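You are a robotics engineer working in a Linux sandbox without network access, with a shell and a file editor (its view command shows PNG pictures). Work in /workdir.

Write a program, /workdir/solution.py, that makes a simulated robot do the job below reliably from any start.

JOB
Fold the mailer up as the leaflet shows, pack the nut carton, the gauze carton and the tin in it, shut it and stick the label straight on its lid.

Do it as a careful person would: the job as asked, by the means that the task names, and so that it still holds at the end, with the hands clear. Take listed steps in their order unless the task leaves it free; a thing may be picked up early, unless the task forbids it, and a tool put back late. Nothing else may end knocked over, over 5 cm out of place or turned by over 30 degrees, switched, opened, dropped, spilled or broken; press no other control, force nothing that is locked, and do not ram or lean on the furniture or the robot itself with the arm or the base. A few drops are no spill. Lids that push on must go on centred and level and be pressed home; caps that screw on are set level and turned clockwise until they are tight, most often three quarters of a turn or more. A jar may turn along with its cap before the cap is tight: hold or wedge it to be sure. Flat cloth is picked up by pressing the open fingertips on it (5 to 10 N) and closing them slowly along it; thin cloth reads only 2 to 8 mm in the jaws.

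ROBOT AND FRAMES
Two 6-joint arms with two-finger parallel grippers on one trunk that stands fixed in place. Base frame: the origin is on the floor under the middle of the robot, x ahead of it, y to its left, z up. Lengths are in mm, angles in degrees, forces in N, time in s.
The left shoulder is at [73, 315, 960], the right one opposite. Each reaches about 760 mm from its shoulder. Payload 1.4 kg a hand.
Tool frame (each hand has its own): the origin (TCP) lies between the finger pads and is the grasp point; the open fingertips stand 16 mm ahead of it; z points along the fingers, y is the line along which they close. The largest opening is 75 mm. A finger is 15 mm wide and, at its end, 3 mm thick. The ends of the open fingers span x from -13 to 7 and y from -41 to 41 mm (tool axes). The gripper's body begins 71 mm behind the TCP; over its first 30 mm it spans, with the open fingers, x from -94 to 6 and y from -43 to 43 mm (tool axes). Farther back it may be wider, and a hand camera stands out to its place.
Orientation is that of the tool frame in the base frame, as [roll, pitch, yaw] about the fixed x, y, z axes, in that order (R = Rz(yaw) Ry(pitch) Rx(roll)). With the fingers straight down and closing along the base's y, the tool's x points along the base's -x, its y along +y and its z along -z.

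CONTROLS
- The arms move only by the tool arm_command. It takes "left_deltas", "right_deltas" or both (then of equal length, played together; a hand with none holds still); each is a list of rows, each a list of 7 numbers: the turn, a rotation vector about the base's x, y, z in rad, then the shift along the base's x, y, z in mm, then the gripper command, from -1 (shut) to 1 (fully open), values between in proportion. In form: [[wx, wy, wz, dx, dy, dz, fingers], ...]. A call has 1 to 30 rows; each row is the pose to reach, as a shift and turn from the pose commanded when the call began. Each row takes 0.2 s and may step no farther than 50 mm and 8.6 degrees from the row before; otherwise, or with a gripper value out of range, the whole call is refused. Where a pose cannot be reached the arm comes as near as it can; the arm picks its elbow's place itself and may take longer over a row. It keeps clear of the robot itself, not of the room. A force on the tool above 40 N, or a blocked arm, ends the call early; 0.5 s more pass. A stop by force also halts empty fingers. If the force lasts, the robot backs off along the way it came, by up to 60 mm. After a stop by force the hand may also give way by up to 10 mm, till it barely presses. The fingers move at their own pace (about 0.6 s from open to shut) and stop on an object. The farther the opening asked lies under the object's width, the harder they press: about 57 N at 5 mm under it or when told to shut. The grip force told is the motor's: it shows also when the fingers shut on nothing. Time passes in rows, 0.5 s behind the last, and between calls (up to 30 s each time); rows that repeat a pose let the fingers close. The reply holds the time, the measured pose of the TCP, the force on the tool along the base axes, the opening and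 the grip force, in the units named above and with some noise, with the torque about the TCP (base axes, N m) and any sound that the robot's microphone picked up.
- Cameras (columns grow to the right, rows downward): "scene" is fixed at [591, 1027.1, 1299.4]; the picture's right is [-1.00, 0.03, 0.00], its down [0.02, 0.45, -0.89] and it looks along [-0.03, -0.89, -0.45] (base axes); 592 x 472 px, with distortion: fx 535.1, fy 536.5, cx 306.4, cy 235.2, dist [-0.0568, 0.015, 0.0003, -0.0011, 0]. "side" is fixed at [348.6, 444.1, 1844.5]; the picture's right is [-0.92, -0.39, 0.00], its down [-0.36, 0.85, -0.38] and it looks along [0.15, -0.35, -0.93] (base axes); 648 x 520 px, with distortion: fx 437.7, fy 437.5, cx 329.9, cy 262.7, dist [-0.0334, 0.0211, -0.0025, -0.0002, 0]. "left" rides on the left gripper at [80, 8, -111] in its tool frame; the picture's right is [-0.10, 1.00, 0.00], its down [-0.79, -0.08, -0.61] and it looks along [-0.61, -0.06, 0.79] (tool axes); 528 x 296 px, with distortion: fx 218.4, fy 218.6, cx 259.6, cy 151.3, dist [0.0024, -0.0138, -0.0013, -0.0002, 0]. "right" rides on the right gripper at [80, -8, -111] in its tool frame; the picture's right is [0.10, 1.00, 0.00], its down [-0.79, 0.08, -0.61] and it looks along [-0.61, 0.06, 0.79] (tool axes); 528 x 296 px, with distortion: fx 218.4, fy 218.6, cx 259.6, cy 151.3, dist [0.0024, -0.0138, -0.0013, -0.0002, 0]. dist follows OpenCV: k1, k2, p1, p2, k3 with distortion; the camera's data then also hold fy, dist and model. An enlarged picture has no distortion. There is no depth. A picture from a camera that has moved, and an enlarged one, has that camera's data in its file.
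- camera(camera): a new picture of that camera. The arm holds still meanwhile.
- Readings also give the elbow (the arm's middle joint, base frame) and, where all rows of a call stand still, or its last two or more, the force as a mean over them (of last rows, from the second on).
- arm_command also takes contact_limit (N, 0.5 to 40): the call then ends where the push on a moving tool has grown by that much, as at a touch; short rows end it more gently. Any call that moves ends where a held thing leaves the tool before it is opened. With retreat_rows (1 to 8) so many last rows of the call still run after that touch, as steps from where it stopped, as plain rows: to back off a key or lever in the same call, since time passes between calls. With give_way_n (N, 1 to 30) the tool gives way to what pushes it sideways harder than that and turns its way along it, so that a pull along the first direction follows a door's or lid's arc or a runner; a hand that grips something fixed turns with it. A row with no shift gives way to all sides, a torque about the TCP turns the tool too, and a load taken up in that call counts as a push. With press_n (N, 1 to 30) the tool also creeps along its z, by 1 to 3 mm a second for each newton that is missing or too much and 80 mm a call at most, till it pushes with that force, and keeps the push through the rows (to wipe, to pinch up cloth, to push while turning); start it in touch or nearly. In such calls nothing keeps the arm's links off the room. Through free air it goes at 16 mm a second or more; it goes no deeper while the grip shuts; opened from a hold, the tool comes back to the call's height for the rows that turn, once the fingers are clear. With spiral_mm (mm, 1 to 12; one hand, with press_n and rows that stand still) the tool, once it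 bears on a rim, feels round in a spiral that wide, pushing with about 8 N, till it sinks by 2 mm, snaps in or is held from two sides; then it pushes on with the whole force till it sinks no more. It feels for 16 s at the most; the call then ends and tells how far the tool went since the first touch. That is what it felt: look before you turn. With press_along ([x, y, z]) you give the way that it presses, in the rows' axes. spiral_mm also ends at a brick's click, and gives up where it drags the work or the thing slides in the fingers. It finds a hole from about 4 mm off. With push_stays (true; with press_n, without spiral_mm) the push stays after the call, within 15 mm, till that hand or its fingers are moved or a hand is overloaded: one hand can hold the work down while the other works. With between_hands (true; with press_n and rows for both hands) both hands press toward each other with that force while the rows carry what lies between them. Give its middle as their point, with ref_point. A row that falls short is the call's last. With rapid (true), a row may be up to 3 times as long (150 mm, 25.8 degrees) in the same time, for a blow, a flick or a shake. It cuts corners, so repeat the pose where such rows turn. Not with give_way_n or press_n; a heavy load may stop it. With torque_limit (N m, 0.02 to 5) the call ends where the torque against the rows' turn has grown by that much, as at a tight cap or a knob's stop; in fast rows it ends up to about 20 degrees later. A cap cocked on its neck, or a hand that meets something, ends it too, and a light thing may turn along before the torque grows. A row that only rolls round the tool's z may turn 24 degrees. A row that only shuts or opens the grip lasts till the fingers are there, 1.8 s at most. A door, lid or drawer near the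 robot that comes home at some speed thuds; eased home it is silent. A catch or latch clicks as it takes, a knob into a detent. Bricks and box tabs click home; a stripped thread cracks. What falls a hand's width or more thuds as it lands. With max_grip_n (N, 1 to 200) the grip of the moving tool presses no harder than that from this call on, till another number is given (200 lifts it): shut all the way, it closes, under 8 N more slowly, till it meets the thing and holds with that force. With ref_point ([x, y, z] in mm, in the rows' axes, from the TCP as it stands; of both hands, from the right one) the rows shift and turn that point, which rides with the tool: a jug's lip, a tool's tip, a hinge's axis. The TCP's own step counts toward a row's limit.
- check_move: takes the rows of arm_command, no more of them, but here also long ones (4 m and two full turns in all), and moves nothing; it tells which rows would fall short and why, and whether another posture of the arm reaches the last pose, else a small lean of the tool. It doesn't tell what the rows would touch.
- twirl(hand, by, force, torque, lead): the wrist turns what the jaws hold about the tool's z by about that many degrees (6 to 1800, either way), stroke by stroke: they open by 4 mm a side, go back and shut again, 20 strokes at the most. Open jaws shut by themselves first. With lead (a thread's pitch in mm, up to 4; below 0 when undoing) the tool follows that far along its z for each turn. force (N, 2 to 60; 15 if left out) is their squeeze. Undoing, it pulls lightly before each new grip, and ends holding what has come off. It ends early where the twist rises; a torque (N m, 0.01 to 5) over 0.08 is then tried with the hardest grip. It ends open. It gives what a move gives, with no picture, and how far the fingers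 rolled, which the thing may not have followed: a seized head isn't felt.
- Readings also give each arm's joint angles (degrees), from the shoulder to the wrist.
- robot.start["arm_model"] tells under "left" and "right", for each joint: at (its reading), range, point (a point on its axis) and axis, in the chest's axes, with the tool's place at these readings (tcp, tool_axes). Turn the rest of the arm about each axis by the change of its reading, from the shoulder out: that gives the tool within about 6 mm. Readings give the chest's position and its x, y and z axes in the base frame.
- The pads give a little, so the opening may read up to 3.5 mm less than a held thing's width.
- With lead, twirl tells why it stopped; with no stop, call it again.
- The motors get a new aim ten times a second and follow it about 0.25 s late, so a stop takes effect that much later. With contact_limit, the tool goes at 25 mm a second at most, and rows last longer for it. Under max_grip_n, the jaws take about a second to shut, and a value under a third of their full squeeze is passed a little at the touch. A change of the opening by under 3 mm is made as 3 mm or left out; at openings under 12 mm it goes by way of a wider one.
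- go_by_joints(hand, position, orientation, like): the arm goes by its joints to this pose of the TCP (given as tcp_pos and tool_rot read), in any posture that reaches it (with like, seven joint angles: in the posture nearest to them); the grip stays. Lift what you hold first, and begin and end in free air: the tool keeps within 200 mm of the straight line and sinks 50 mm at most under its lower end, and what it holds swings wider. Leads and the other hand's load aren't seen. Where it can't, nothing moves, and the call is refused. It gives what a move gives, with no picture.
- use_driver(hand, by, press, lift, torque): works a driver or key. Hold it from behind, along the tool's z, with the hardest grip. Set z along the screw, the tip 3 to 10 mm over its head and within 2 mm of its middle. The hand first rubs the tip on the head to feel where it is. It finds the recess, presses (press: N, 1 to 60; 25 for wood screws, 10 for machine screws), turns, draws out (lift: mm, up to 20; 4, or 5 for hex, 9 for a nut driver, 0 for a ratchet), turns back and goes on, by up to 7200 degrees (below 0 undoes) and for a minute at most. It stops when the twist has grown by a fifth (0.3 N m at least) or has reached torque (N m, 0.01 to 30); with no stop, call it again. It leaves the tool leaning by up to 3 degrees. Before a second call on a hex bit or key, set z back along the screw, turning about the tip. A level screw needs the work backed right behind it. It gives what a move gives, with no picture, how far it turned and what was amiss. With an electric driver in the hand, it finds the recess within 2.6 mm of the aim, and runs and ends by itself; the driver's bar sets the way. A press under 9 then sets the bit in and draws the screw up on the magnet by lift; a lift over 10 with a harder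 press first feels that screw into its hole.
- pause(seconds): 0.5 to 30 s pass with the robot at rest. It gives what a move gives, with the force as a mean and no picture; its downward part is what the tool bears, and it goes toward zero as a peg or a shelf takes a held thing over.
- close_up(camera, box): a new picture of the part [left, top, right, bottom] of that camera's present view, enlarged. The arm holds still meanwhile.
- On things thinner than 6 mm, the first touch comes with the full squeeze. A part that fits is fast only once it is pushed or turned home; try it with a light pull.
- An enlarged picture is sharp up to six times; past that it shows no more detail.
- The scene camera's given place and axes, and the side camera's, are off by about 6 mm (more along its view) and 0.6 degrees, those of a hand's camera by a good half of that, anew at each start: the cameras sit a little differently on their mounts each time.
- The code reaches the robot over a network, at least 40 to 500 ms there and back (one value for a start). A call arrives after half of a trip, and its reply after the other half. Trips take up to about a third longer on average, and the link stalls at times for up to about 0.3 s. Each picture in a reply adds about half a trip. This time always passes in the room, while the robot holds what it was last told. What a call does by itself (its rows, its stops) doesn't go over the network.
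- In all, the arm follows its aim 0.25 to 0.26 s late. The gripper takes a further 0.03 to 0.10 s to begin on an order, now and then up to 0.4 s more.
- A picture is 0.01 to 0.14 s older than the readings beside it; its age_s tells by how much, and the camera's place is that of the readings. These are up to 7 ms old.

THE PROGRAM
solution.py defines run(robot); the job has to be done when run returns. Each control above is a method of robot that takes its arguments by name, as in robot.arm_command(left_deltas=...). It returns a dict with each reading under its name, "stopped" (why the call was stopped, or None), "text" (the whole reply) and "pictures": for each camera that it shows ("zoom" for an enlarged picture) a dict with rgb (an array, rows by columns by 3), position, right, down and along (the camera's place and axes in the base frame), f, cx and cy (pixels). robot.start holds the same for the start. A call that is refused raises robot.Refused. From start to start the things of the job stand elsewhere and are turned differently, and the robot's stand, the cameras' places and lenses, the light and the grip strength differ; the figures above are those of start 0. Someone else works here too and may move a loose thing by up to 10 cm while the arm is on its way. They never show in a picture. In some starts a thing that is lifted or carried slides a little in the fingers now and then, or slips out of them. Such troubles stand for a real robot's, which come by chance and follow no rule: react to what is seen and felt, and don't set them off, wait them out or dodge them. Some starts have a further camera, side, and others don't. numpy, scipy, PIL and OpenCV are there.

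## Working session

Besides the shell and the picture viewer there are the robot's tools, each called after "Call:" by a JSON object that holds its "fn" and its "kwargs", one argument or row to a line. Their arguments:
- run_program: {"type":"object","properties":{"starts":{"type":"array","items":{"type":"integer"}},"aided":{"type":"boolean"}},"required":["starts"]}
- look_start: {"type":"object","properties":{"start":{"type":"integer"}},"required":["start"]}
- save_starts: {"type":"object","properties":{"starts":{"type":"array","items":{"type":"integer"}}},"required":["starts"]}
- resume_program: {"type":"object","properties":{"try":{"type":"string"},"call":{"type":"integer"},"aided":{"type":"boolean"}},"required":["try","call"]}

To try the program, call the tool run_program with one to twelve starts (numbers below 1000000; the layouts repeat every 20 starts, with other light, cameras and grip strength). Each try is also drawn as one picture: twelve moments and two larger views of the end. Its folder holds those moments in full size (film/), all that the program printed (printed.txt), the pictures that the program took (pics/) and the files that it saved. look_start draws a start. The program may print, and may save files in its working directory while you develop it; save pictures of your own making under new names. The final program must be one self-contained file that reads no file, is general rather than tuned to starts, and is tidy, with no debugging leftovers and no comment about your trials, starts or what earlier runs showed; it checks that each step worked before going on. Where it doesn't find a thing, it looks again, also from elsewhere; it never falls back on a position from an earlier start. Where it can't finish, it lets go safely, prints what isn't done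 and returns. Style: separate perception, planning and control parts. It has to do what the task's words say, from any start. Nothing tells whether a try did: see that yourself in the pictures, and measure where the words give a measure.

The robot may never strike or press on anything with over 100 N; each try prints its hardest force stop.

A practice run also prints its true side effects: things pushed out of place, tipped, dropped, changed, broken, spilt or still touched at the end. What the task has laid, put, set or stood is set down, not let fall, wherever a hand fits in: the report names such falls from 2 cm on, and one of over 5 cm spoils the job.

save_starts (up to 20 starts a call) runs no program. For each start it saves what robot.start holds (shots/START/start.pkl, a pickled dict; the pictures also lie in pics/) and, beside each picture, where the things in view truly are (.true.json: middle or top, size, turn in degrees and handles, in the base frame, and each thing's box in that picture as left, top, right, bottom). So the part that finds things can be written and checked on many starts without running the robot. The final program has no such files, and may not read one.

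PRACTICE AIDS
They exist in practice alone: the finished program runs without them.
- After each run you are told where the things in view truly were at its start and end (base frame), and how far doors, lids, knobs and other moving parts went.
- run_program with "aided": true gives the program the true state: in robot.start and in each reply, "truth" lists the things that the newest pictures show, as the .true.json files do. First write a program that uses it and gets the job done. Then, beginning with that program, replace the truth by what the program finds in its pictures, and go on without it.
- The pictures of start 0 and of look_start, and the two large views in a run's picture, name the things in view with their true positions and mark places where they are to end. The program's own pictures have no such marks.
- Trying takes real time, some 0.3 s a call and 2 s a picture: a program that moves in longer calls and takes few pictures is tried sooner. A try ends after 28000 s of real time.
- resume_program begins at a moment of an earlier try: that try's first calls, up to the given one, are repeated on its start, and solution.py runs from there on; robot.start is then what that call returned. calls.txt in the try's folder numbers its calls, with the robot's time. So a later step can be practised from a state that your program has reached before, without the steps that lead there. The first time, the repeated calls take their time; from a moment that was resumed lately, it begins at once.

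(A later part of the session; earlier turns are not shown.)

```bash
cd /workdir && sed -n 1,420p src/plan.py
```

```text
BEAM_FRONT, BEAM_TOP = 166.0, 862.0
HAND_MARGINS = vec(*[0, 2, 5, 7] * 2, 8, 8, 10, 8, 8)
DRAG_PRESS, PRY_GAP, GRIP_DEPTH = 8.0, 66.0, 20.0
FINGER_BACK, PALM = vec(-14, 0, 1), vec(6, 0, -56)
HOME, BOX_PLACE = vec(385, 0, -89), vec(406, 10, -78)
ACROSS = {'L': -1, 'R': 1}
OTHER = {'left': 'right', 'right': 'left'}


class Failed(Exception):
    """A step could not be done."""


class Moved(Failed):
    """A thing is no longer where it was seen."""


class Goal:
    """A true tool pose to pass through: the opening there, a force to push with, the folds expected by then and the
    panels that the fingers are meant to touch; alone, if the other hand has left by then; snug, by how much the
    usual margins are cut."""

    def __init__(self, pose, gap=None, push=(0, 0, 0), folds=None, touch=(), alone=False, snug=0):
        self.pose, self.gap, self.push = pose, gap, vec(*push)
        self.folds, self.touch, self.alone, self.snug = folds or {}, touch, alone, snug


def thinned(points, cell):
    return points[np.unique(np.round(points / cell).astype(int), axis=0, return_index=True)[1]]


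def filled(solid, cell):
    """Points spread through a convex solid."""
    size = np.linalg.norm(np.ptp(solid, axis=0))
    shares = np.linspace(0, 1, int(size / cell) + 2)[:, None, None, None]
    return thinned((solid[:, None] * shares + solid[None] * (1 - shares)).reshape(-1, 3), cell)


class Shape:
    """Convex solids that move together."""

    def __init__(self, solids, cell):
        planes = [np.unique(ConvexHull(s).equations.round(4), axis=0) for s in solids]
        self.solids, self.planes = solids, np.vstack(planes)
        self.first = np.cumsum([0] + [len(p) for p in planes[:-1]])
        self.points = thinned(np.vstack([filled(s, cell) for s in solids]), cell)
        self.low, self.high = self.points.min(0) - 50, self.points.max(0) + 50

    def distances(self, pose, cloud):
        """From each solid to the nearest point of the cloud, 50 mm at most."""
        local = apply(inverse(pose), cloud)
        local = local[((local > self.low) & (local < self.high)).all(1)]
        if not len(local):
            return np.full(len(self.first), 50.0)
        heights = self.planes[:, :3] @ local.T + self.planes[:, 3:]
        return np.minimum([part.max(0).min() for part in np.split(heights, self.first[1:])], 50)


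@lru_cache(None)
def hand_shape(hand, gap):
    return Shape(hand_solids(hand, gap), 12)


FINGER_POINTS = np.vstack([filled(hand_solids('left', 0)[k], 1.5) for k in (0, 1, 4, 5)])
ARM_SHAPES = [(link, Shape([solid], 25)) for link, solid in ARM_SOLIDS]


def _panel_points():
    grid = np.mgrid[-240:241:8, -128:297:8].reshape(2, -1).T
    points = {}
    for index, name in enumerate(PANELS):
        flat = np.vstack([grid[off_outline(name, grid) < 0], EDGE_POINT[EDGE_PANEL == index]])
        points[name] = np.column_stack([flat, np.full(len(flat), CARD / 2)])
    return points


PANEL_POINTS = _panel_points()


def foremost(R, direction, gap=0.0):
    """The point of the fingertips (tool frame) that leads when the tool, turned by R, goes this way."""
    corners = np.array([(x, k * (gap / 2 + y), 16) for x in (-3, 6) for y in (0, 2) for k in (-1, 1)])
    weights = np.exp(2 * corners @ (R.T @ unit(direction)))
    return weights @ corners / weights.sum()


def placed(R, point, part=TIP):
    """The tool pose that brings this part of the tool to a point."""
    return frame(R, point - R @ part)


def fan(R, leans=(0,), swings=(0,), twists=(0,), weights=(1, 1, 1)):
    """Orientations round R, each with a cost: leant about its x, swung about the closing line, twisted about the
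    fingers; and each of them also half a turn round."""
    out = []
    for angles in product(leans, swings, twists):
        turned = R @ rot((1, 0, 0), angles[0]) @ rot((0, 1, 0), angles[1]) @ rot(UP, angles[2])
        cost = np.dot(weights, np.square(angles)) / 900
        out += [(cost, turned), (cost, turned * (-1, -1, 1))]
    return out


def facing(z, y):
    """Tool orientation with the fingers along z, closing along y."""
    return aim(z, np.cross(y, z))


def elbow_room(shape, frames, arms):
    """What is left over the margin to the other arm; it counts for less than room elsewhere."""
    return 0.5 * min(shape.distances(frames[6], arms).min() - 8,
                     *(part.distances(frames[link], arms)[0] - 8 for link, part in ARM_SHAPES[1:]))


def beam_room(points):
    return np.maximum(points[:, 0] - BEAM_FRONT, points[:, 2] - BEAM_TOP).min()


class Planner:
    """Finds hand orientations and ways that are in reach and clear of everything."""

    def __init__(self, world, laden):
        self.world, self.solids, self.things, self.laden = world, {}, {}, laden
        self.random = np.random.default_rng(0)

    def avoid(self, name, solid):
        self.solids[name], self.things[name] = solid, filled(solid, np.ptp(solid, axis=0).max() / 14)

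    def table_room(self, places):
        """For each place (x, y, yaw), how far the mailer stays from the other things."""
        frames = self.world.panels()
        edges = [apply(frames[name], np.insert(EDGE_POINT[EDGE_PANEL == i], 2, 0, 1)) for i, name in enumerate(PANELS)]
        outline = apply(inverse(self.world.ground), np.vstack(edges))
        taken, origin = np.zeros((700, 700), np.uint8), vec(-200, -700)
        for solid in self.solids.values():
            cv2.fillConvexPoly(taken, cv2.convexHull(np.round((solid[:, :2] - origin) / 2).astype(np.int32)), 1)
        taken[:, :int(BEAM_FRONT - 40 - origin[0]) // 2] = 1
        free = 2 * (cv2.distanceTransform(1 - taken, cv2.DIST_L2, 5) - cv2.distanceTransform(taken, cv2.DIST_L2, 5))
        x, y, turn = places[..., 0], places[..., 1], np.radians(places[..., 2])
        c, s, room = np.cos(turn), np.sin(turn), np.inf
        for u, v in thinned(outline[outline[:, 2] < 90, :2], 9):
            cells = np.clip(np.round((np.stack([x + c * u - s * v, y + s * u + c * v], -1) - origin) / 2), 0, 699).astype(int)
            room = np.minimum(room, free[cells[..., 1], cells[..., 0]])
        return room

    def home(self):
        """The best place (x, y, yaw) to fold the blank in."""
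        places = HOME + np.moveaxis(np.mgrid[-10:16:5, -120:121:3, -12:13:2], 0, -1).reshape(-1, 3)
        room = self.table_room(places)
        cost = np.square((places - HOME) / (10, 100, 4)).sum(1) + np.maximum(0, 5 - room) ** 2 / 6 + np.maximum(0, 1 - room / 30)
        return places[cost.argmin()]

    def way_home(self, home, table_edge):
        """Places through which the blank can be dragged home, from where it lies."""
        cell, first = vec(15, 15, 7.5), (-4, -18, -24)
        places = home + cell * (np.moveaxis(np.indices((22, 37, 49)), 0, -1) + first)
        cost = 1 + np.maximum(0, 20 - self.table_room(places)) ** 2 / 40 + np.maximum(0, places[..., 0] - 450) / 60
        cost += np.maximum(0, table_edge + 90 - places[..., 0] + 45 * np.sin(np.radians(places[..., 2])))
        now = self.world.place - home
        start = tuple(np.clip(np.round(vec(*now[:2], wrap(now[2])) / cell) - first, 0, np.subtract(cost.shape, 1)).astype(int))
        steps = [(step, np.linalg.norm(step)) for step in product((-1, 0, 1), repeat=3) if any(step)]
        todo, onward = [(0.0, tuple(-i for i in first), None)], {}
        while start not in onward:
            total, node, towards = heappop(todo)
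            if node not in onward:
                onward[node] = towards
                for step, length in steps:
                    near = tuple(a + b for a, b in zip(node, step))
                    if near not in onward and all(0 <= i < n for i, n in zip(near, cost.shape)):
                        heappush(todo, (total + length * cost[near], near, node))
        way, node = [self.world.ground], onward[start] or start
        while node:
            way.append(flat_frame(*places[node]))
            node = onward[node]
        return way

    def cost_in(self, place, hand, stroke):
        """What a stroke would cost with the mailer in this place."""
        world, now = self.world, self.world.x.copy()
        world.x[[0, 1, 5]] = place
        try:
            return self.choose(hand, *stroke(world))[0]
        except Failed:
            return np.inf
        finally:
            world.x = now

    def gripping_place(self, hand, stroke, place):
        """A place near this one, but not the present one, that has room for the mailer and suits a stroke."""
        places = place + np.array([(x, 0, turn * SIDE[hand]) for x in (0, -10, 10) for turn in (0, 5, 10, 15, -6)])
        cramped = np.maximum(0, 3 - self.table_room(places)) / 2 + np.abs((places - place) / (20, 20, 10)).sum(1)
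        cramped += 9 * (np.abs(places - self.world.place) < (7, 30, 3.5)).all(1)
        costs = [max(self.cost_in(near + (0, 0, off), hand, stroke) for off in (-2.5, 2.5)) for near in places]
        return places[np.argmin(cramped + np.minimum(costs, 15))]

    def packing_place(self, hand, name, pose):
        """A place for the mailer in which this hand can pack the item; the present one, if that will do."""
        cost = partial(self.cost_in, hand=hand, stroke=partial(packing, name=name, pose=pose))
        now, rightmost = self.world.place, self.solids['feeder'][:, 1].max() + 150
        if cost(now) < 3.5 or within_walls(self.world, pose):
            return now
        places = [vec(x, max(y, rightmost), yaw) for y in (BOX_PLACE[1], -30, -70) for x, yaw in (BOX_PLACE[::2], (392, -88))]
        return min([now] + places, key=lambda place: max(cost(place), 2))

    def mailer_cloud(self, folds=None, panels=PANELS):
        frames = self.world.panels(**(folds or {}))
        cloud = np.vstack([np.zeros((0, 3))] + [apply(frames[name], PANEL_POINTS[name]) for name in panels])
        return cloud[cloud[:, 2] > TABLE + 4]

    def commanded(self, hand, q, push):
        """The joint angles that the robot is told, and checks for collisions with itself."""
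        return q - self.world.x[self.world.at[hand]][:6] + (strain(hand, q, push) if push is not None and push.any() else 0)

    def arm_cloud(self, hand, pose, gap, push=None):
        points, q = hand_shape(hand, round(gap)).points, joints_for(hand, pose)
        if q is None:
            return apply(pose, points)
        parts = []
        for frames in link_frames(hand, q), link_frames(hand, self.commanded(hand, q, push)):
            parts += [apply(frames[6], points)] + [apply(frames[link], shape.points) for link, shape in ARM_SHAPES]
        return thinned(np.vstack(parts), 12)

    def swept(self, hand, goals):
        return thinned(np.vstack([self.arm_cloud(hand, g.pose, g.gap, g.push) for g in goals]), 12)

    def room(self, folds=None, without=()):
        return np.vstack([self.mailer_cloud(folds, [p for p in PANELS if p not in without]), *self.things.values()])

    def joint_room(self, hand, q, push=None):
        """How many degrees the tightest joint has left while it pushes."""
        both = np.array([self.commanded(hand, q, None), self.commanded(hand, q, push)])
        return min((both - LIMITS[:, 0]).min(), (LIMITS[:, 1] - both).min(), both[:, 2].min() - 25) - 3

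    def reaches(self, hand, pose):
        q = joints_for(hand, pose)
        return q is not None and self.joint_room(hand, q) > -2

    def clearance(self, hand, q, gap, room, arms, tips=None):
        """What is left over the margins round the arm. Fingertips may touch unless they are given a margin."""
        frames, shape = link_frames(hand, q), hand_shape(hand, round(gap))
        heights = np.array([(solid @ frames[6][2, :3]).min() for solid in shape.solids]) + frames[6][2, 3] - TABLE - CARD
        left = np.minimum(shape.distances(frames[6], room), heights)
        if tips is None:
            left[[0, 4]] = 50
        left = (left - np.maximum(HAND_MARGINS, tips or 0)).min()
        if tips and hand in self.laden:
            tip = apply(frames[6], TIP)
            left = min(left, np.linalg.norm(room - tip, axis=1).min(initial=tip[2] - TABLE) - 50)
        own = np.vstack([apply(frames[6], shape.points)] + [apply(frames[k], s.points) for k, s in ARM_SHAPES[1:]])
        left = min(left, beam_room(own) - 8)
        for link, part in ARM_SHAPES:
            left = min(left, part.distances(frames[link], room[::4] if link > 1 else own[:len(shape.points)])[0] - (6 if link > 1 else 15))
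        return min(left, elbow_room(shape, frames, arms))

    def rate(self, hand, goals, arms, rooms, limit=np.inf):
        """What these goals cost for want of room; infinite if they are out of reach, collide or cost over the limit."""
        joints = [joints_for(hand, g.pose) for g in goals]
        if not goals or any(q is None or self.joint_room(hand, q) < 0 for q in joints):
            return np.inf
        slack = min(self.joint_room(hand, q, g.push) for q, g in zip(joints, goals))
        cost, tight = np.inf if slack < 0 else max(0, 1 - slack / 8) ** 2, 0.0
        for q, goal in sorted(zip(joints, goals), key=lambda _: self.random.random()):
            if cost + tight >= limit:
                return np.inf
            key = (*goal.folds.items(), *goal.touch)
            if key not in rooms:
                rooms[key] = self.room(goal.folds, goal.touch), self.mailer_cloud(goal.folds, goal.touch)
            room, touched = rooms[key]
            touched = touched[(touched - goal.pose[:3, 3]) @ goal.pose[:3, 2] < -38]
            left = goal.snug + self.clearance(hand, q, goal.gap, np.vstack([room, touched]), arms[:0] if goal.alone else arms)
            if goal.push.any():
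                told = link_frames(hand, self.commanded(hand, q, goal.push))
                left = min(left, elbow_room(hand_shape(hand, round(goal.gap)), told, arms),
                           beam_room(apply(told[6], hand_shape(hand, round(goal.gap)).points)))
            tight = max(tight, np.inf if left < -4 else 2 * max(0, 1 - left / 8) ** 2 + 2 * max(0, -left))
        return cost + tight

    def choose(self, hand, options, path, arms=np.zeros((0, 3))):
        """Of options (cost, *arguments), the one whose path(*arguments) is cheapest, counting want of room. Returns its
        cost and its goals. A list of paths is gone through in turn, the options being orientations."""
        if isinstance(path, list):
            return self.chain(hand, options, path, arms)
        rooms, best = {}, (np.inf, None)
        for cost, *arguments in sorted(options, key=lambda option: option[0]):
            if cost >= best[0]:
                break
            goals = path(*arguments)
            cost += self.rate(hand, goals, arms, rooms, best[0] - cost)
            if cost < best[0]:
                best = cost, goals
        if best[1] is None:
            raise Failed(f'no clear pose for the {hand} hand')
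        return best

    def chain(self, hand, turns, stages, arms):
        """Best-first search for an orientation at each stage that differs little from the one before."""
        flat, order = np.array([R.ravel() for _, R in turns]), count()
        todo = sorted((cost, next(order), 0, i, [], False) for i, (cost, _) in enumerate(turns))
        rooms, rated, passed = {}, set(), 0
        while todo and passed < 1500:
            cost, _, stage, i, goals, known = heappop(todo)
            if known and stage == len(stages) - 1:
                return cost / len(stages) + 1, goals
            if known:
                passed += 1
                angles = np.degrees(np.arccos(np.clip((flat @ flat[i] - 1) / 2, -1, 1)))
                for k in np.flatnonzero(angles < 19):
                    heappush(todo, (cost + turns[k][0] + (angles[k] / 25) ** 2 - 1, next(order), stage + 1, k, goals, False))
            elif (stage, i) not in rated:
                rated.add((stage, i))
                more = stages[stage](turns[i][1])
                cost += self.rate(hand, more, arms, rooms)
                if cost < np.inf:
                    heappush(todo, (cost, next(order), stage, i, goals + more, True))
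        raise Failed(f'the {hand} hand gets no farther than stage {max(rated)[0]} of its stroke')

    def route(self, hand, start, end, gap, arms):
        """Joint angles along a clear way between two poses."""
        room, a, b = self.room(), joints_for(hand, start), joints_for(hand, end)
        if a is None or b is None:
            raise Failed(f'the {hand} hand cannot get there')
        ends = [(q, min(0.0, self.clearance(hand, q, gap, room, arms, 14) - 1)) for q in (a, b)]

        def steps(p, q):
            return np.linspace(p, q, int(np.abs((q - p) * (1, 1, 1, .6, .5, .3)).max() / 1.5) + 2)[1:]

        def clear(p, q):
            for s in self.random.permutation(steps(p, q)):
                allowed = min(0.0, *(short * (1 - np.abs(s - e).max() / 25) for e, short in ends))
                if self.clearance(hand, s, gap, room, arms, 14) < allowed:
                    return False
            return True

        def beside(pose, spread):
            shift = self.random.uniform(0, spread) * UP - self.random.uniform(0, spread) * pose[:3, 2]
            turn = rot_of(self.random.normal(0, spread / 500, 3))
            q = joints_for(hand, frame(turn @ pose[:3, :3], pose[:3, 3] + shift + self.random.normal(0, spread / 3, 3)))
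            return q if q is not None and self.joint_room(hand, q) > 0 else None

        trees, way = ([[a]], [[b]]), [a, b] if clear(a, b) else None
        for attempt in range(400):
            if way:
                break
            mine, theirs = trees[attempt % 2], trees[1 - attempt % 2]
            branch = mine[self.random.integers(len(mine))]
            q = beside(link_frames(hand, branch[-1])[6], self.random.uniform(30, 130))
            if q is not None and clear(branch[-1], q):
                mine.append(branch + [q])
                meet = min(theirs, key=lambda other: np.abs(other[-1] - q).sum())
                if clear(q, meet[-1]):
                    way = (mine[-1] + meet[::-1])[::-1 if attempt % 2 else 1]
        if not way:
            raise Failed(f'no clear way for the {hand} hand')
        for i in range(len(way) - 2, 0, -1):
            if clear(way[i - 1], way[i + 1]):
                del way[i]
        return [s for p, q in zip(way, way[1:]) for s in steps(p, q)[::-2][::-1]]


def viewing(hand, target, bearing, dip, distance, rolls=(0,)):
    """The hand's camera looks at a point, from about this far, along about this bearing and dip."""
    def path(turn, steeper, farther, off, roll):
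        along = rot(UP, bearing + turn) @ rot((0, 1, 0), min(dip + steeper, 89))[:, 0]
        right = rot(along, roll) @ unit(np.cross(UP, along))
        axes = rot(right, off - 16) @ np.column_stack([right, np.cross(along, right), along])
        return [Goal(frame(axes, target - along * (distance + farther)) @ inverse(MOUNTS[hand]), 0)]
    changes = product(range(-40, 41, 10), range(-18, 19, 6), (-50, 0, 50), (-6, 0, 6), rolls)
    return [(np.square(np.divide(c, (25, 15, 70, 15, 200))).sum(), *c) for c in changes], path


def hovering(hand, middle, ahead, aside, height, lean, slant, twist, gap):
    """The hand hovers near a point on the table; ahead and aside are seen from its shoulder."""
    out = unit((middle - BASE[hand]) * (1, 1, 0))
    across = np.cross(UP, out)
    turns = fan(aim(lean * out + slant * across - UP, rot(UP, twist) @ -out), (-12, 0, 12), (-12, 0, 12))
    return turns, lambda R: [Goal(frame(R, middle + ahead * out + aside * across + height * UP), gap)]


def dragging(world, hand, places, table_edge):
    """The shut fingertips bear on the flat blank, to the hand's side of its middle, and go with it through places."""
    frames = world.panels()
    spots = np.vstack([p[(off_outline(name, p) < -18) & (apply(frames[name], p)[:, 2] < TABLE + 6)] for name, p in PANEL_POINTS.items()])
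    tracks = np.array([apply(place, spots) for place in places])
    middle = tracks.mean((0, 1))
    wanted = (min(middle[0], 420), middle[1] + 100 * SIDE[hand], middle[2])
    track = tracks[:, np.argmin(np.linalg.norm(tracks - wanted, axis=2).mean(0) +
                                1000 * (tracks[..., 0].min(0) < table_edge + 35))] + CARD / 2 * UP
    ways = np.diff(track, axis=0)
    ways /= np.linalg.norm(ways, axis=1)[:, None] + 2

    def path(R):
        part = foremost(R, -UP)
        goals = [Goal(placed(R, track[0] + up * UP, part), 0) for up in (35, 6, -1)]
        goals += [Goal(placed(R, p, part), 0, DRAG_PRESS * (0.6 * way - UP)) for p, way in zip(track, [0 * UP, *ways])]
        return goals + [Goal(placed(R, track[-1] + 35 * UP, part), 0)]
    ahead = unit((track.mean(0) - BASE[hand]) * (1, 1, 0))
    return fan(aim(0.3 * ahead - UP, -ahead), (-10, 0, 10), range(-24, 25, 8), weights=(2, 2, 0)), path


def edge_track(world, creases, panel, edge, inward, angles):
    """For each angle of these creases: the folds, where a point of the panel's edge is, and the way into the panel."""
    for angle in angles:
        folds = dict.fromkeys(creases, angle)
        F = world.panels(**folds)[panel]
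        yield folds, apply(F, (*edge, 0)), F[:3, :3] @ unit((*inward, 0))


def rear_pad(R, ahead, gap, depth):
    """A point on the pad that faces ahead, this far from the finger's end."""
    return vec(foremost(R, -UP, gap)[0], np.sign(-R[:, 1] @ ahead) * gap / 2, TIP[2] - depth)


def prying(world, creases, panel, edge, inward, force, angle):
    """One finger's pad lies flush on the cut edge of a flat panel, carries it up by friction and sets it down again."""
    angles = angle * vec(0, .2, .5, .75, 1)
    arc = list(edge_track(world, creases, panel, edge, inward, angles))
    _, start, ahead = arc[0]

    def path(R):
```

```bash
cd /workdir && sed -n 420,760p src/plan.py
```

```text
    def path(R):
        pad = rear_pad(R, ahead, PRY_GAP, 0.5)
        goals = [Goal(placed(R, start - back * ahead + up * UP, pad), PRY_GAP) for back, up in ((12, 45), (9, 10), (7, 0))]
        goals += [Goal(placed(rot(np.cross(UP, ahead), 0.6 * a) @ R, p, pad), PRY_GAP, force * way - 4 * UP * (a == 0), folds)
                  for a, (folds, p, way) in zip(angles, arc)]
        return goals
    return fan(facing(0.1 * ahead - UP, ahead), swings=range(-32, 33, 8), weights=(0, 3, 0)), path


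def taking(world, creases, panel, edge, inward, force, angle, states):
    """One finger reaches under a slightly raised edge and lifts it until the panel lies between the open fingers, which
    then shut and carry it through these states."""
    now = world.folds[creases[-1]]
    shares = np.linspace(0, 1, 7)
    arc = list(edge_track(world, creases, panel, edge, inward, now + shares * (angle - now)))
    start, ahead = arc[0][1], unit(arc[0][2] * (1, 1, 0))
    face = np.cross(arc[-1][2], np.cross(UP, ahead))
    under = np.clip(start[2] - TABLE, 3, GRIP_DEPTH)

    def path(R):
        pad = rear_pad(R, ahead, PRY_GAP, under)
        goals = [Goal(placed(R, start - back * ahead + up * UP, pad), PRY_GAP) for back, up in ((20, 50), (12, 10), (9, 0))]
        end = facing(R[:, 2] - (R[:, 2] @ face) * face, np.sign(R[:, 1] @ face) * face)
        for s, (folds, p, way) in zip(shares, arc):
            pad[2] = TIP[2] - under - (GRIP_DEPTH - under) * max(0, 2 * s - 1)
            push = force * min(1, 2 - 2 * s) * unit(way + ahead)
            goals.append(Goal(placed(blend(frame(R), frame(end), s)[:3, :3], p, pad), PRY_GAP, push, folds))
        grip = placed(end, p + CARD / 2 * face, pad * (1, 0, 1))
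        return goals + [Goal(pose, 0, folds=state, touch=(panel,), alone=state is not folds)
                        for pose, state in zip(carrying(world, grip, panel, [folds] + states), [folds] + states)]
    return fan(facing(0.33 * ahead - UP, ahead), (-4, 0, 4), range(-32, 33, 8), weights=(9, 3, 0)), path


def carrying(world, pose, panel, states):
    """The poses of a tool that grips a panel while the mailer goes through these states, from the first on."""
    frames = [world.panels(**folds)[panel] for folds in states]
    return [F @ inverse(frames[0]) @ pose for F in frames]


def behind(F, panel, edge, inward, depth, R, finger=0):
    """The tool pose in which the shut fingers (or the one on this side), reaching this far past an edge, just touch the
    panel's outer face; None if they stand too steeply to it."""
    slant = np.arcsin(max(0, -F[:3, 2] @ R[:, 2]))
    for share in (1, .75, .5) if slant < np.radians(48) else ():
        pose = placed(R, apply(F, (*(edge + share * depth * np.cos(slant) * unit(inward)), 0)), foremost(R, F[:3, 2]))
        local = apply(inverse(F) @ pose, FINGER_POINTS[FINGER_POINTS[:, 1] * finger >= 0])
        pose[:3, 3] -= local[off_outline(panel, local) <= 0, 2].max(initial=0) * F[:3, 2]
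        if above_table(pose) is pose:
            return pose


def above_table(pose):
    short = TABLE + 2.5 - apply(pose, foremost(pose[:3, :3], -UP))[2]
    return frame(p=short * UP) @ pose if short > 0 else pose


def leaving(goal, F, inward, depth, room):
    """Two goals that take the fingers off a panel's outer face and out from behind it."""
    away = unit(-F[:3, 2] - 2 * max(F[2, 2], 0) * F[:3, :2] @ unit(inward))
    near = above_table(frame(p=room * away) @ goal.pose)
    return [Goal(pose, 0, folds=goal.folds) for pose in (near, frame(p=8 * away - (depth + 25) * near[:3, 2]) @ near)]


SWEEPS = {'front': ('front', (-25, -123.9), (0, 1), 15, (0, .5, -1), range(-24, 37, 12), (1, .3, .1)),
          'back': ('tuck', (-71.9, 255), (1, 0), 32, (1, .3, -.4), range(-36, 37, 12), (.3, .3, .03))}
WALL_BENDING = 120.0


def sweeping(world, wall, angle, squeeze):
    """The shut fingers push the front wall from outside, or the back wall by the tuck flap's side, round its crease and
    ease it back. At the peak they push harder by the squeeze."""
    G, now = world.ground[:3, :3], world.folds[wall]
    panel, edge, inward, depth, pointing, leans, weights = SWEEPS[wall]
    lever = (edge + depth * unit(inward) - PANELS[wall][1]) @ PANELS[wall][2]
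    arc = [(a, min(1, (a - now) / 35) * WALL_BENDING / lever + squeeze * (a == angle))
           for a in np.linspace(now, angle, int((angle - now) / 15) + 2)]
    arc += [(a, 0) for a in np.linspace(angle, max(now, 0.6 * angle), 4)[1:]]
    arc = [(a, force, world.panels(tilt=0, **{wall: a})[panel]) for a, force in arc]

    def stage(i, R):
        a, force, F = arc[i]
        goal = Goal(behind(F, panel, edge, inward, depth, R), 0, force * F[:3, 2], {'tilt': 0, wall: a}, (panel,))
        if goal.pose is None or -F[:3, 2] @ R[:, 2] > 0.65:
            return []
        if i == len(arc) - 1:
            return [goal] + leaving(goal, F, inward, depth, 10 + lever / 8)
        return [goal] if i else leaving(goal, F, inward, depth, 10)[::-1] + [goal]
    turns = fan(facing(G @ pointing, G[:, 1]), leans, range(-36, 37, 12), range(-84, 85, 14), weights)
    return turns, [partial(stage, i) for i in range(len(arc))]


GRIPS = {'front': ('front', 38, -94, 37), 'back': ('lid', 58, 210, 52), 'tuck': ('tuck', -5, 255, 42)}


def grasping(world, hand, wall, states):
    """The fingers take a wall from above (the back wall by the lid), on the hand's own side, and carry it through
    these states."""
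    panel, x, y, lean = GRIPS[wall]
    F, k = world.panels()[panel], -SIDE[hand]

    def path(R, inward, before):
        pose, touch = placed(R, apply(F, (k * (x - inward), y, CARD / 2))), tuple(carried_by(panel))
        goals = [Goal(pose @ frame(p=-back * UP), 36, touch=touch) for back in (before, 0)]
        poses = carrying(world, pose, panel, [{}] + states)[1:]
        return goals + [Goal(P, 0, folds=folds, touch=touch, alone=True) for P, folds in zip(poses, states)]
    along = F[:3, :2] @ (-k * np.tan(np.radians(lean)), -np.sign(y))
    turns = fan(facing(along, F[:3, 2]), swings=range(-15, 16, 5), weights=(0, 5, 0))
    return [(cost + inward / 12 + (60 - before) / 20, R, inward, before)
            for (cost, R), inward, before in product(turns, (0, 12, 24, 36), (60, 42))], path


def turning(world, name, angle):
    """The shut fingertips take an ear or a wing round its upright crease and ease it back."""
    k, m, G, now = ACROSS[name[-1]], -1 if name.startswith('front') else 1, world.ground[:3, :3], world.folds[name]
    xs, y, most = ((129, 129), 186, 1.5) if name.startswith('wing') else ((116, 121), 90, 1.0)

    def stage(a, force, end, R):
        F = world.panels(**{name: a})[name]
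        pose = behind(F, name, (np.interp(a, (70, 130), xs) * k, y * m), (0, -m), 0, R)
        if pose is None or -apply(inverse(F) @ pose, foremost(R, F[:3, 2]))[2] > 8:
            return []
        goal = Goal(pose, 0, force * F[:3, 2], {name: a}, (name,))
        return ([goal] + leaving(goal, F, (0, -m), 30, 14))[::end] if end else [goal]
    stages = [partial(stage, a, min(most, (a - now) / 25), -1 if a == now else 0)
              for a in np.linspace(now, angle, int((angle - now) / 15) + 2)]
    stages += [partial(stage, a, 0, int(a == 90)) for a in (130, 110, 90)]
    return fan(facing(G @ (-.4 * k, .2 + .2 * m, -1), G[:, 1]), range(-27, 28, 9), range(-27, 28, 9), range(-84, 85, 12), (.3, .3, .05)), stages


def raising(world, tag):
    """While the mailer is rolled away from it, one finger's pad gets far under a side flap, and raises it as the mailer
    comes down."""
    k, G, name = ACROSS[tag], world.ground[:3, :3], 'outer' + tag
    now, panel = world.folds[name], 'inner' + tag
    lift = max(0, 37 - now) * 145 / (233 + resting_edge(world.folds, 'RL'[k > 0]))
    angles = [*np.linspace(now, 88, int((88 - now) / 11) + 2), 70, 52]

    def stage(i, R):
        folds = {name: angles[i], 'roll': -k * lift * max(0, 1 - i / 4)}
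        F, outside = world.panels(**folds)[panel], np.sign(k * G[:, 0] @ R[:, 1])
        pose, gap = behind(F, panel, (k * 233, -10), (-k, 0), 46, R, outside), max(30, 66 - 9 * i)
        if pose is None or -F[:3, 2] @ R[:, 2] > 0.6:
            return []
        force = np.interp(i, (0, 1, 3, 5), (0, 2, 2.2, 1)) * (i < len(angles) - 2)
        goal = Goal(pose @ frame(p=(0, -outside * gap / 2, 0)), gap, force * F[:3, 2], folds, (name, 'top' + tag, panel))
        off = [Goal(frame(p=F[:3, :3] @ (k * out, 0, -9)) @ goal.pose, gap + 8, folds=folds, touch=goal.touch) for out in (0, 66)]
        return off[::-1] * (i == 0) + [goal] + off * (i == len(angles) - 1)
    turns = fan(facing(G @ (-k, .45, -1), G @ (1, 0, -k)), range(-24, 25, 6), range(-24, 25, 6), (0,), (1, .5, 0))
    return turns, [partial(stage, i) for i in range(len(angles))]


def rolling(world, tag):
    """One finger rolls the inner wall of a raised side flap over and down; if it has been rolled before, the other finger
    first rights the outer wall. The last goals have the double wall between the fingers, the palm on its ridge, and
    the hand clear of it."""
    k, G, inward = ACROSS[tag], world.ground, (-ACROSS[tag], 0)
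    outer, _, inner = creases = [name + tag for name in ('outer', 'top', 'inner')]
    touch, shut = (*creases, 'front_ear' + tag, 'back_ear' + tag), dict.fromkeys(creases, 90)
    now = min(world.folds[outer], 85)
    begun = [now, *(np.clip(world.folds[name], 0, 70) for name in creases[1:])]

    def righting(angle, R):
        frames, outside = world.panels(**{outer: angle}), np.sign(k * G[:3, 0] @ R[:, 1])
        pose = behind(frames[outer], outer, (k * 159, -10), inward, 14, R, outside)
        if pose is None or apply(inverse(frames[inner]) @ pose, TIP - (0, outside * 54, 0))[2] > 18:
            return []
        goal = Goal(pose @ frame(p=(0, -outside * 27, 0)), 54, (angle > now) * frames[outer][:3, 2], {outer: angle}, touch)
        off = [Goal(goal.pose @ frame(p=(0, 4 * outside, -back)), 54, touch=touch) for back in (60, 0)]
        return [goal] if angle > now else off + [goal]

    def turning_over(total, R):
        folds = {name: np.clip(total - 90 * i - sum(begun[i + 1:]), begun[i], 90) for i, name in enumerate(creases)}
        F, across = world.panels(**folds)[inner], k * G[:3, 0] @ R[:, 1]
        depth = np.interp(total, (135, 195), (36, 25))
        pose = behind(F, inner, (k * 233, -10), inward, depth, R, -np.sign(across))
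        if pose is None or (total > 215 and abs(across) < 0.99):
            return []
        gap = np.clip(99 - k * apply(inverse(G) @ pose, TIP)[0], 0, 75) if total > 100 else 0
        force = np.interp(total, (90, 120, 150), (1, 4.5, 2)) * (total > sum(begun))
        goal = Goal(pose @ frame(p=(0, np.sign(across) * gap / 2, 0)), gap, force * F[:3, 2], folds, touch)
        return [goal] if force else leaving(goal, F, inward, depth, 20)[::-1] + [goal]

    def straddling(R):
        seated = placed(R, apply(G, (k * 84.8, -33, 75)), PALM)
        height = apply(seated, foremost(R, -UP))[2] - TABLE
        if abs(G[:3, 0] @ R[:, 1]) < 0.99 or R[2, 0] > -0.4:
            return []
        return [Goal(pose, gap, folds=shut, touch=touch, snug=snug) for pose, gap, snug in
                ((frame(p=max(4, 24 - height) * UP) @ seated, 34, 4), (seated, 9, 8), (seated @ frame(p=-100 * UP), 34, 0))]
    turns = fan(facing(G[:3, :3] @ (0, .6, -1), G[:3, 0]), range(-54, 55, 9), range(-24, 25, 6), (0,), (.2, .5, 0))
    if sum(world.folds[name] for name in creases) > 255:
        return turns, lambda R: straddling(R)[-1:] + straddling(R)
    rise = np.linspace(now, 90, int((90 - now) / 13) + 2).tolist()
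    stages = [partial(righting, a) if sum(begun[1:]) > 50 else partial(turning_over, sum([a] + begun[1:])) for a in rise]
    stages += [partial(turning_over, total) for total in np.linspace(105, 250, 11) if total > 95 + sum(begun[1:])]
    return turns, stages + [straddling]


def holding(world, hand, spots, force, states):
    """The shut fingertips press a flat panel on the table, at one of these spots (cost, x, y), while the mailer goes
    through these states."""
    inward, rocked = world.ground[:3, 0] * SIDE[hand], world.panels()['base']
    turns = fan(facing(0.3 * inward - UP, world.ground[:3, 1]), range(-45, 46, 15), range(-36, 37, 12), (-45, 0, 45, 90),
                (.5, .5, .01))

    def path(R, spot):
        p, part = apply(world.ground, (*spot, CARD)), foremost(R, -UP)
        above = p + max(0, apply(rocked, (*spot, 0))[2] - TABLE) * UP
        goals = [Goal(placed(R, above - 30 * R[:, 2], part), 0), Goal(placed(R, above + 6 * UP, part), 0),
                 Goal(placed(R, p - UP, part), 0, folds=states[0])]
        return goals + [Goal(placed(R, p, part), 0, -force * UP, folds) for folds in states]
    return [(cost + more + max(0, R[:, 0] @ inward), R, spot) for cost, R in turns for more, *spot in spots], path


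BERTHS = {'gauze carton': (27, 29), 'tin': (29, -17), 'nut carton': (-32, 3)}
WAYS_IN = {'gauze carton': ((23, 24), (24, 25)), 'tin': ((-20, -14), (21, -22)), 'nut carton': ((-28, 3), (-30, 3))}
HELD_AHEAD = {'gauze carton': -11, 'tin': 1, 'nut carton': -6}
MOST_SKEW = {'gauze carton': 8, 'tin': 0, 'nut carton': 32}


def within_walls(world, pose):
    return all(np.abs(apply(inverse(world.ground), pose[:3, 3]))[:2] < (78, 50))


def packing(world, name, pose):
    """The fingers take an item, which stands in this pose, by its sides, lower it into the mailer where there is room
    and bring it to its berth just above the floor. At the end of their reach they come and go on a slant, and may take
    a carton as far askew as its berth allows."""
    width, ahead, spots = ITEMS[name][0], HELD_AHEAD[name], (*WAYS_IN[name], BERTHS[name])
    first, slack = (90, 14) if within_walls(world, pose) else (48, 22)
    above = vec(-np.interp(pose[0, 3], (520, 570), (0, 25)), 0, first)

    def path(lean, more, turn, skew):
        held = width + 0.42 * abs(skew)
        take = pose @ frame(rot(UP, turn)) @ reaching_in(lean + more, flat_frame(0, ahead, skew, 0))
        entry, via, end = (world.ground @ reaching_in(lean, flat_frame(x, y + ahead, skew / 2, CARD)) for x, y in spots)
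        goals = [(take, off, min(75, held + slack)) for off in (above, 20 * UP, 0 * UP)] + [(take, above, held)]
        goals += [(entry, up * UP, held) for up in (90, 24, 6)] + [(via, 6 * UP, held), (end, 0 * UP, held + 6)]
        return [Goal(frame(p=off) @ P, gap, snug=6) for P, off, gap in goals]
    lean = np.interp(np.mean(spots, 0)[1] + ahead, (-18, -3, 5, 17), (26, 34, 38, 40))
    turns = range(0, 360, 15) if name == 'tin' else (0, 180)
    skews = range(-MOST_SKEW[name], MOST_SKEW[name] + 1, 8)
    return [(abs(off) / 4 + abs(more) / 3 + abs(skew) / 4, lean + off, more, turn, skew)
            for off, more, turn, skew in product((-2, 0, 2), (-12, -6, 0, 7, 14), turns, skews)], path


def reaching_in(lean, spot):
    """The pose, just over a spot on a floor, of fingers that close along its x and lean towards its front."""
    R = aim(rot((1, 0, 0), lean) @ -UP, (0, -1, 0))
    return spot @ placed(R, 3.5 * UP, foremost(R, -UP))


def pressing(world, hand, x, y, z, gap, force, lean, states=({},)):
    """The fingertips, lined up across the mailer and leaning to the hand's side, bear on a spot from above."""
    G = world.ground
    p = apply(G, (x, y, z))

    def path(R):
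        part = foremost(R, -UP, gap)
        goals = [Goal(placed(R, p + up * UP, part), gap) for up in (30, 5)]
        return goals + [Goal(placed(R, p, part), gap, -force * UP, folds) for folds in states]
    down = G[:3, :3] @ (SIDE[hand] * np.tan(np.radians(lean)), 0, -1)
    return fan(facing(down, G[:3, 0]), range(-10, 11, 5), range(-30, 31, 10), weights=(9, 1, 0)), path


def closing(world, hand, spot, angles, force):
    """The shut fingertips stay on one spot of the lid and push it through these angles."""
    G = world.ground[:3, :3]

    def stage(i, R):
        folds = dict(lid=angles[i])
        F = world.panels(**folds)['lid']
        pose = placed(R, apply(F, (*spot, 0)), foremost(R, F[:3, 2]))
        local = apply(inverse(F) @ pose, FINGER_POINTS)
        sunk = local[off_outline('lid', local) <= 0, 2].max(initial=0)
        if sunk > (8 if angles[i] < 40 else 1):
            return []
        goal = Goal(frame(p=-sunk * F[:3, 2]) @ pose, 0, force * F[:3, 2] * (angles[i] > angles[max(0, i - 1)]), folds, ('lid', 'tuck'))
        off = [Goal(frame(p=-14 * F[:3, 2]) @ goal.pose @ frame(p=-back * UP), 0, folds=folds) for back in (0, 30)]
        return off[::-1] * (i == 0) + [goal] + off * (i == len(angles) - 1)
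    turns = fan(facing(G @ (0.4 * SIDE[hand], 0.2, -1), G[:, 0]), range(-32, 33, 8), range(-24, 25, 8), range(-75, 76, 15), (.3, .1, .05))
    return turns, [partial(stage, i) for i in range(len(angles))]


def flap_folds(y, z):
    """The folds of lid and tuck flap that bring the flap's edge to this place over the upright mailer."""
    lid, flap = 103.8, 63.4
    chord = vec(54.1 - y, z - 72.6)
    tuck = np.arccos(np.clip((chord @ chord - lid ** 2 - flap ** 2) / (2 * lid * flap), -1, 1))
    lean = np.arctan2(*chord) - np.arctan2(flap * np.sin(tuck), lid + flap * np.cos(tuck))
    return dict(back=90, lid=np.degrees(lean), tuck=np.degrees(tuck))


def tucking(world, hand):
    """The backs of the shut fingers push the tuck flap's edge towards the lid's hinge, so that the lid rises, until it
    is over the inside; there they dip behind the front wall, like a shoehorn."""
    G = world.ground
    _, y0, z0 = apply(inverse(G) @ world.panels()['tuck'], (0, 292.4, CARD / 2))
    track = [(y0, z0)] * 3 + list(np.linspace((y0, z0), (-48, 100), 5)[1:]) + [(-33, 99), (-33, 81)]
    offs = [(-20, 50), (-12, 0)] + [(0, 0)] * (len(track) - 2)

    def path(R):
        goals = [Goal(placed(R, apply(G, (20 * SIDE[hand], y + dy, z + dz)), FINGER_BACK), 0,
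                      min(2.0, (y - y0) / 5) * G[:3, 1], flap_folds(y, z), ('tuck',), snug=3)
                 for (y, z), (dy, dz) in zip(track, offs)]
        goals[-1].pose = about(apply(goals[-1].pose, TIP), G[:3, 0], 6) @ goals[-1].pose
        return goals
    leant = aim(G[:3, :3] @ rot((1, 0, 0), 35) @ -UP, -G[:3, 1])
    return fan(leant, range(-20, 21, 10), (-4, 0, 4), weights=(1, 20, 0))[::2], path


LABEL_SPOT, LABEL_HOLD, LABEL_DROOP = vec(15, 2, 72), 31.0, 6.0
LAYING_SLOPES = [(abs(slope - 32) / 4, slope) for slope in range(28, 47, 2)]


def peeling(world, label):
    """The fingers, sloping down to it, pinch the label's overhanging end by its faces and lift it off the feeder, in
    a grip in which they can also lay it."""
    def path(swing, slope, side, laid):
        R = rot((-1, 0, 0), slope) @ rot(UP, swing) @ facing((0, 1, 0), side * UP)
        pinch = label @ placed(R, vec(np.interp(swing, (-80, -25, 25, 80), (-18, 0, 0, 18)), -LABEL_HOLD, 0))
        before = frame(p=label[:3, :3] @ rot(UP, swing) @ (0, -36, 0)) @ pinch
        goals = [Goal(before, 22), Goal(pinch, 22), Goal(frame(p=90 * UP) @ pinch, 0)]
        return goals + laying(world, flush_grip(label, pinch))[1](laid)
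    return [(abs(swing - 20) / 15 + abs(slope - 30) / 4 + cost, swing, slope, side, laid)
            for swing, slope, side in product(range(-80, 81, 5), (26, 30, 34, 38, 42), (1, -1)) for cost, laid in LAYING_SLOPES[::2]], path


def flush_grip(label, pose):
    """The tool's pose in the label's frame, once fingers that shut in this pose have turned it flush with their pads."""
    grip = inverse(label) @ pose
    return about(apply(grip, TIP), (1, 0, 0), np.degrees(np.arctan2(-grip[2, 2], grip[1, 2]))) @ grip


def laying(world, grip):
    """The fingers, which have this pose in the label's frame, set its far end on the lid and lower the rest."""
    def path(slope):
        track = (-37, 90), (-16, 55), (-20, 40), (-27, 25), (-31, 10)
        return [Goal(world.ground @ frame(rot((-1, 0, 0), slope), LABEL_SPOT + (0, y, z)) @ frame(p=(0, LABEL_HOLD, 0)) @ grip,
                     0, snug=4) for y, z in track]
    return LAYING_SLOPES, path
```

```bash
cd /workdir && ls runs/093_start81 | head -50; ls runs/093_start81/film; grep -h 'front_earL' runs/093_start8[3-9]/log.txt | cut -c1-110; awk '$2>690 && $2<760' runs/093_start81/calls.txt | cut -c1-200; cat tools/st.py
```

```text
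calls.txt
ck_build_left_side_507.7.pkl
ck_centre_blank_123.8.pkl
ck_raise_long_walls_157.9.pkl
film
film.png
log.txt
mont0.jpg
mont1.jpg
pics
printed.txt
solution.py
views.pkl
00_0s.png
01_37s.png
02_66s.png
03_106s.png
04_158s.png
05_237s.png
06_297s.png
07_421s.png
08_586s.png
09_770s.png
10_858s.png
11_1003s.png
front_earL l[-119.9 -58.9 35. ] e[-5.3 4.7 -1.1] F[-0. -5. 2.] M[1. -2. 1.] -1 0 feL=9 F=88
front_earL l[-116.9 -48.3 36.6] e[9.1 21.6 -1.9] F[-6. -5. 6.] M[3. 1. 2.] -2 0 feL=40
front_earL l[-83.9 -33.4 28.1] e[16.8 6.2 4.1] F[-3. 2. -1.] M[4. 2. 2.] -3 0 feL=133
front_earL l[-63.6 -30.6 29.9] e[2.9 -2.3 1.9] F[-2. -2. 1.] M[3. 1. 2.] -2 0 feL=154
front_earL l[-119.4 -58.3 34.8] e[-5.7 5.4 -0.8] F[0. -6. 1.] M[0. -5. 2.] -1 0 feL=9
front_earL l[-117.2 -47.3 36.1] e[9.9 21.2 -1.5] F[-6. -8. 5.] M[4. -1. 2.] -3 0 feL=34
front_earL l[-97.6 -39.3 33. ] e[28.1 13.9 0.3] F[-11. -1. 10.] M[4. -1. 2.] -3 0 feL=119
front_earL l[-64.5 -31.2 29.8] e[3.3 -2.9 1.8] F[-1. -3. 1.] M[4. -1. 2.] -3 0 feL=154
front_earL l[-120. -58.8 34. ] e[-5.1 5.5 0.2] F[0. -6. 1.] M[5. -2. 1.] -1 0 feL=8 F=88
front_earL l[-117.5 -48.2 35.1] e[10. 21.9 -0.4] F[-6. -7. 6.] M[6. 1. 2.] -2 0 feL=35
front_earL l[-92.7 -39.6 29.7] e[25.5 12.8 2.6] F[-8. 0. 4.] M[7. 3. 2.] -3 0 feL=99
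front_earL l[-64.8 -32. 28. ] e[4.1 -0.6 3.9] F[-3. -2. 0.] M[8. 3. 2.] -3 0 feL=162
front_earL l[-119.4 -59.8 35. ] e[-5.7 6. -0.7] F[0. -6. 2.] M[-2. 5. 1.] -1 0 feL=8
front_earL l[-117. -48.5 36.6] e[9. 22.1 -1.8] F[-6. -8. 6.] M[2. 9. 2.] -3 0 feL=27 F=89
front_earL l[-91.7 -39.1 30.7] e[24.4 12.5 1.6] F[-9. 1. 6.] M[4. 10. 2.] -3 0 feL=97
front_earL l[-68.9 -30.5 28.4] e[8.2 -2. 3.5] F[-3. -1. 1.] M[6. 11. 2.] -3 0 feL=158
front_earL l[-120.1 -58. 34.8] e[-4.7 7.1 -0.3] F[-2. -5. 3.] M[2. -4. 2.] 0 0 feL=10 F=89
front_earL l[-113.6 -43.8 35.8] e[6.9 18.9 -1.2] F[-5. -7. 5.] M[3. -3. 2.] -2 0 feL=60
front_earL l[-72.6 -28.6 28.4] e[5.3 2.5 3.7] F[0. 5. -1.] M[2. -2. 2.] -2 0 feL=142
front_earL l[-61.5 -29.4 30.9] e[0.8 -2.4 1.1] F[-1. -4. -0.] M[3. -3. 2.] -1 0 feL=153
235 691.7 s arm_command
236 693.9 s arm_command
237 696.1 s arm_command
238 698.2 s arm_command
239 700.4 s arm_command
240 707.4 s pause
241 712.4 s arm_command
242 714.5 s arm_command
243 716.3 s arm_command
244 719.0 s arm_command
245 722.7 s arm_command
246 726.7 s arm_command
247 727.2 s close_up
248 728.0 s close_up
249 728.8 s close_up
250 729.4 s close_up
251 735.9 s arm_command
252 739.7 s arm_command
253 740.3 s camera
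254 743.3 s arm_command
255 743.8 s camera
256 745.5 s arm_command
257 746.9 s arm_command
258 748.3 s arm_command
259 749.7 s arm_command
260 752.6 s arm_command
261 755.0 s arm_command
262 758.0 s arm_command
from lib import *
import glob
def state(run,tag,ck):
    """world after the look `tag`, planner, postures"""
    R=load(f'runs/{run}/views.pkl');d=[d for d in R if d['tag']==tag][0]
    c=pickle.load(open(glob.glob(f'runs/{run}/ck_{ck}_*')[0],'rb'))
    w,vs=reload(d);w.locked=c['world']['locked'];track_mailer(w,vs,d['former'])
    p=Planner(w,set())
    for n,v in c['extra']['solids'].items(): p.avoid(n,v)
    return w,p,vs,d
def parked(p,h): return p.arm_cloud(h,link_frames(h,PARKED)[6],0)
```

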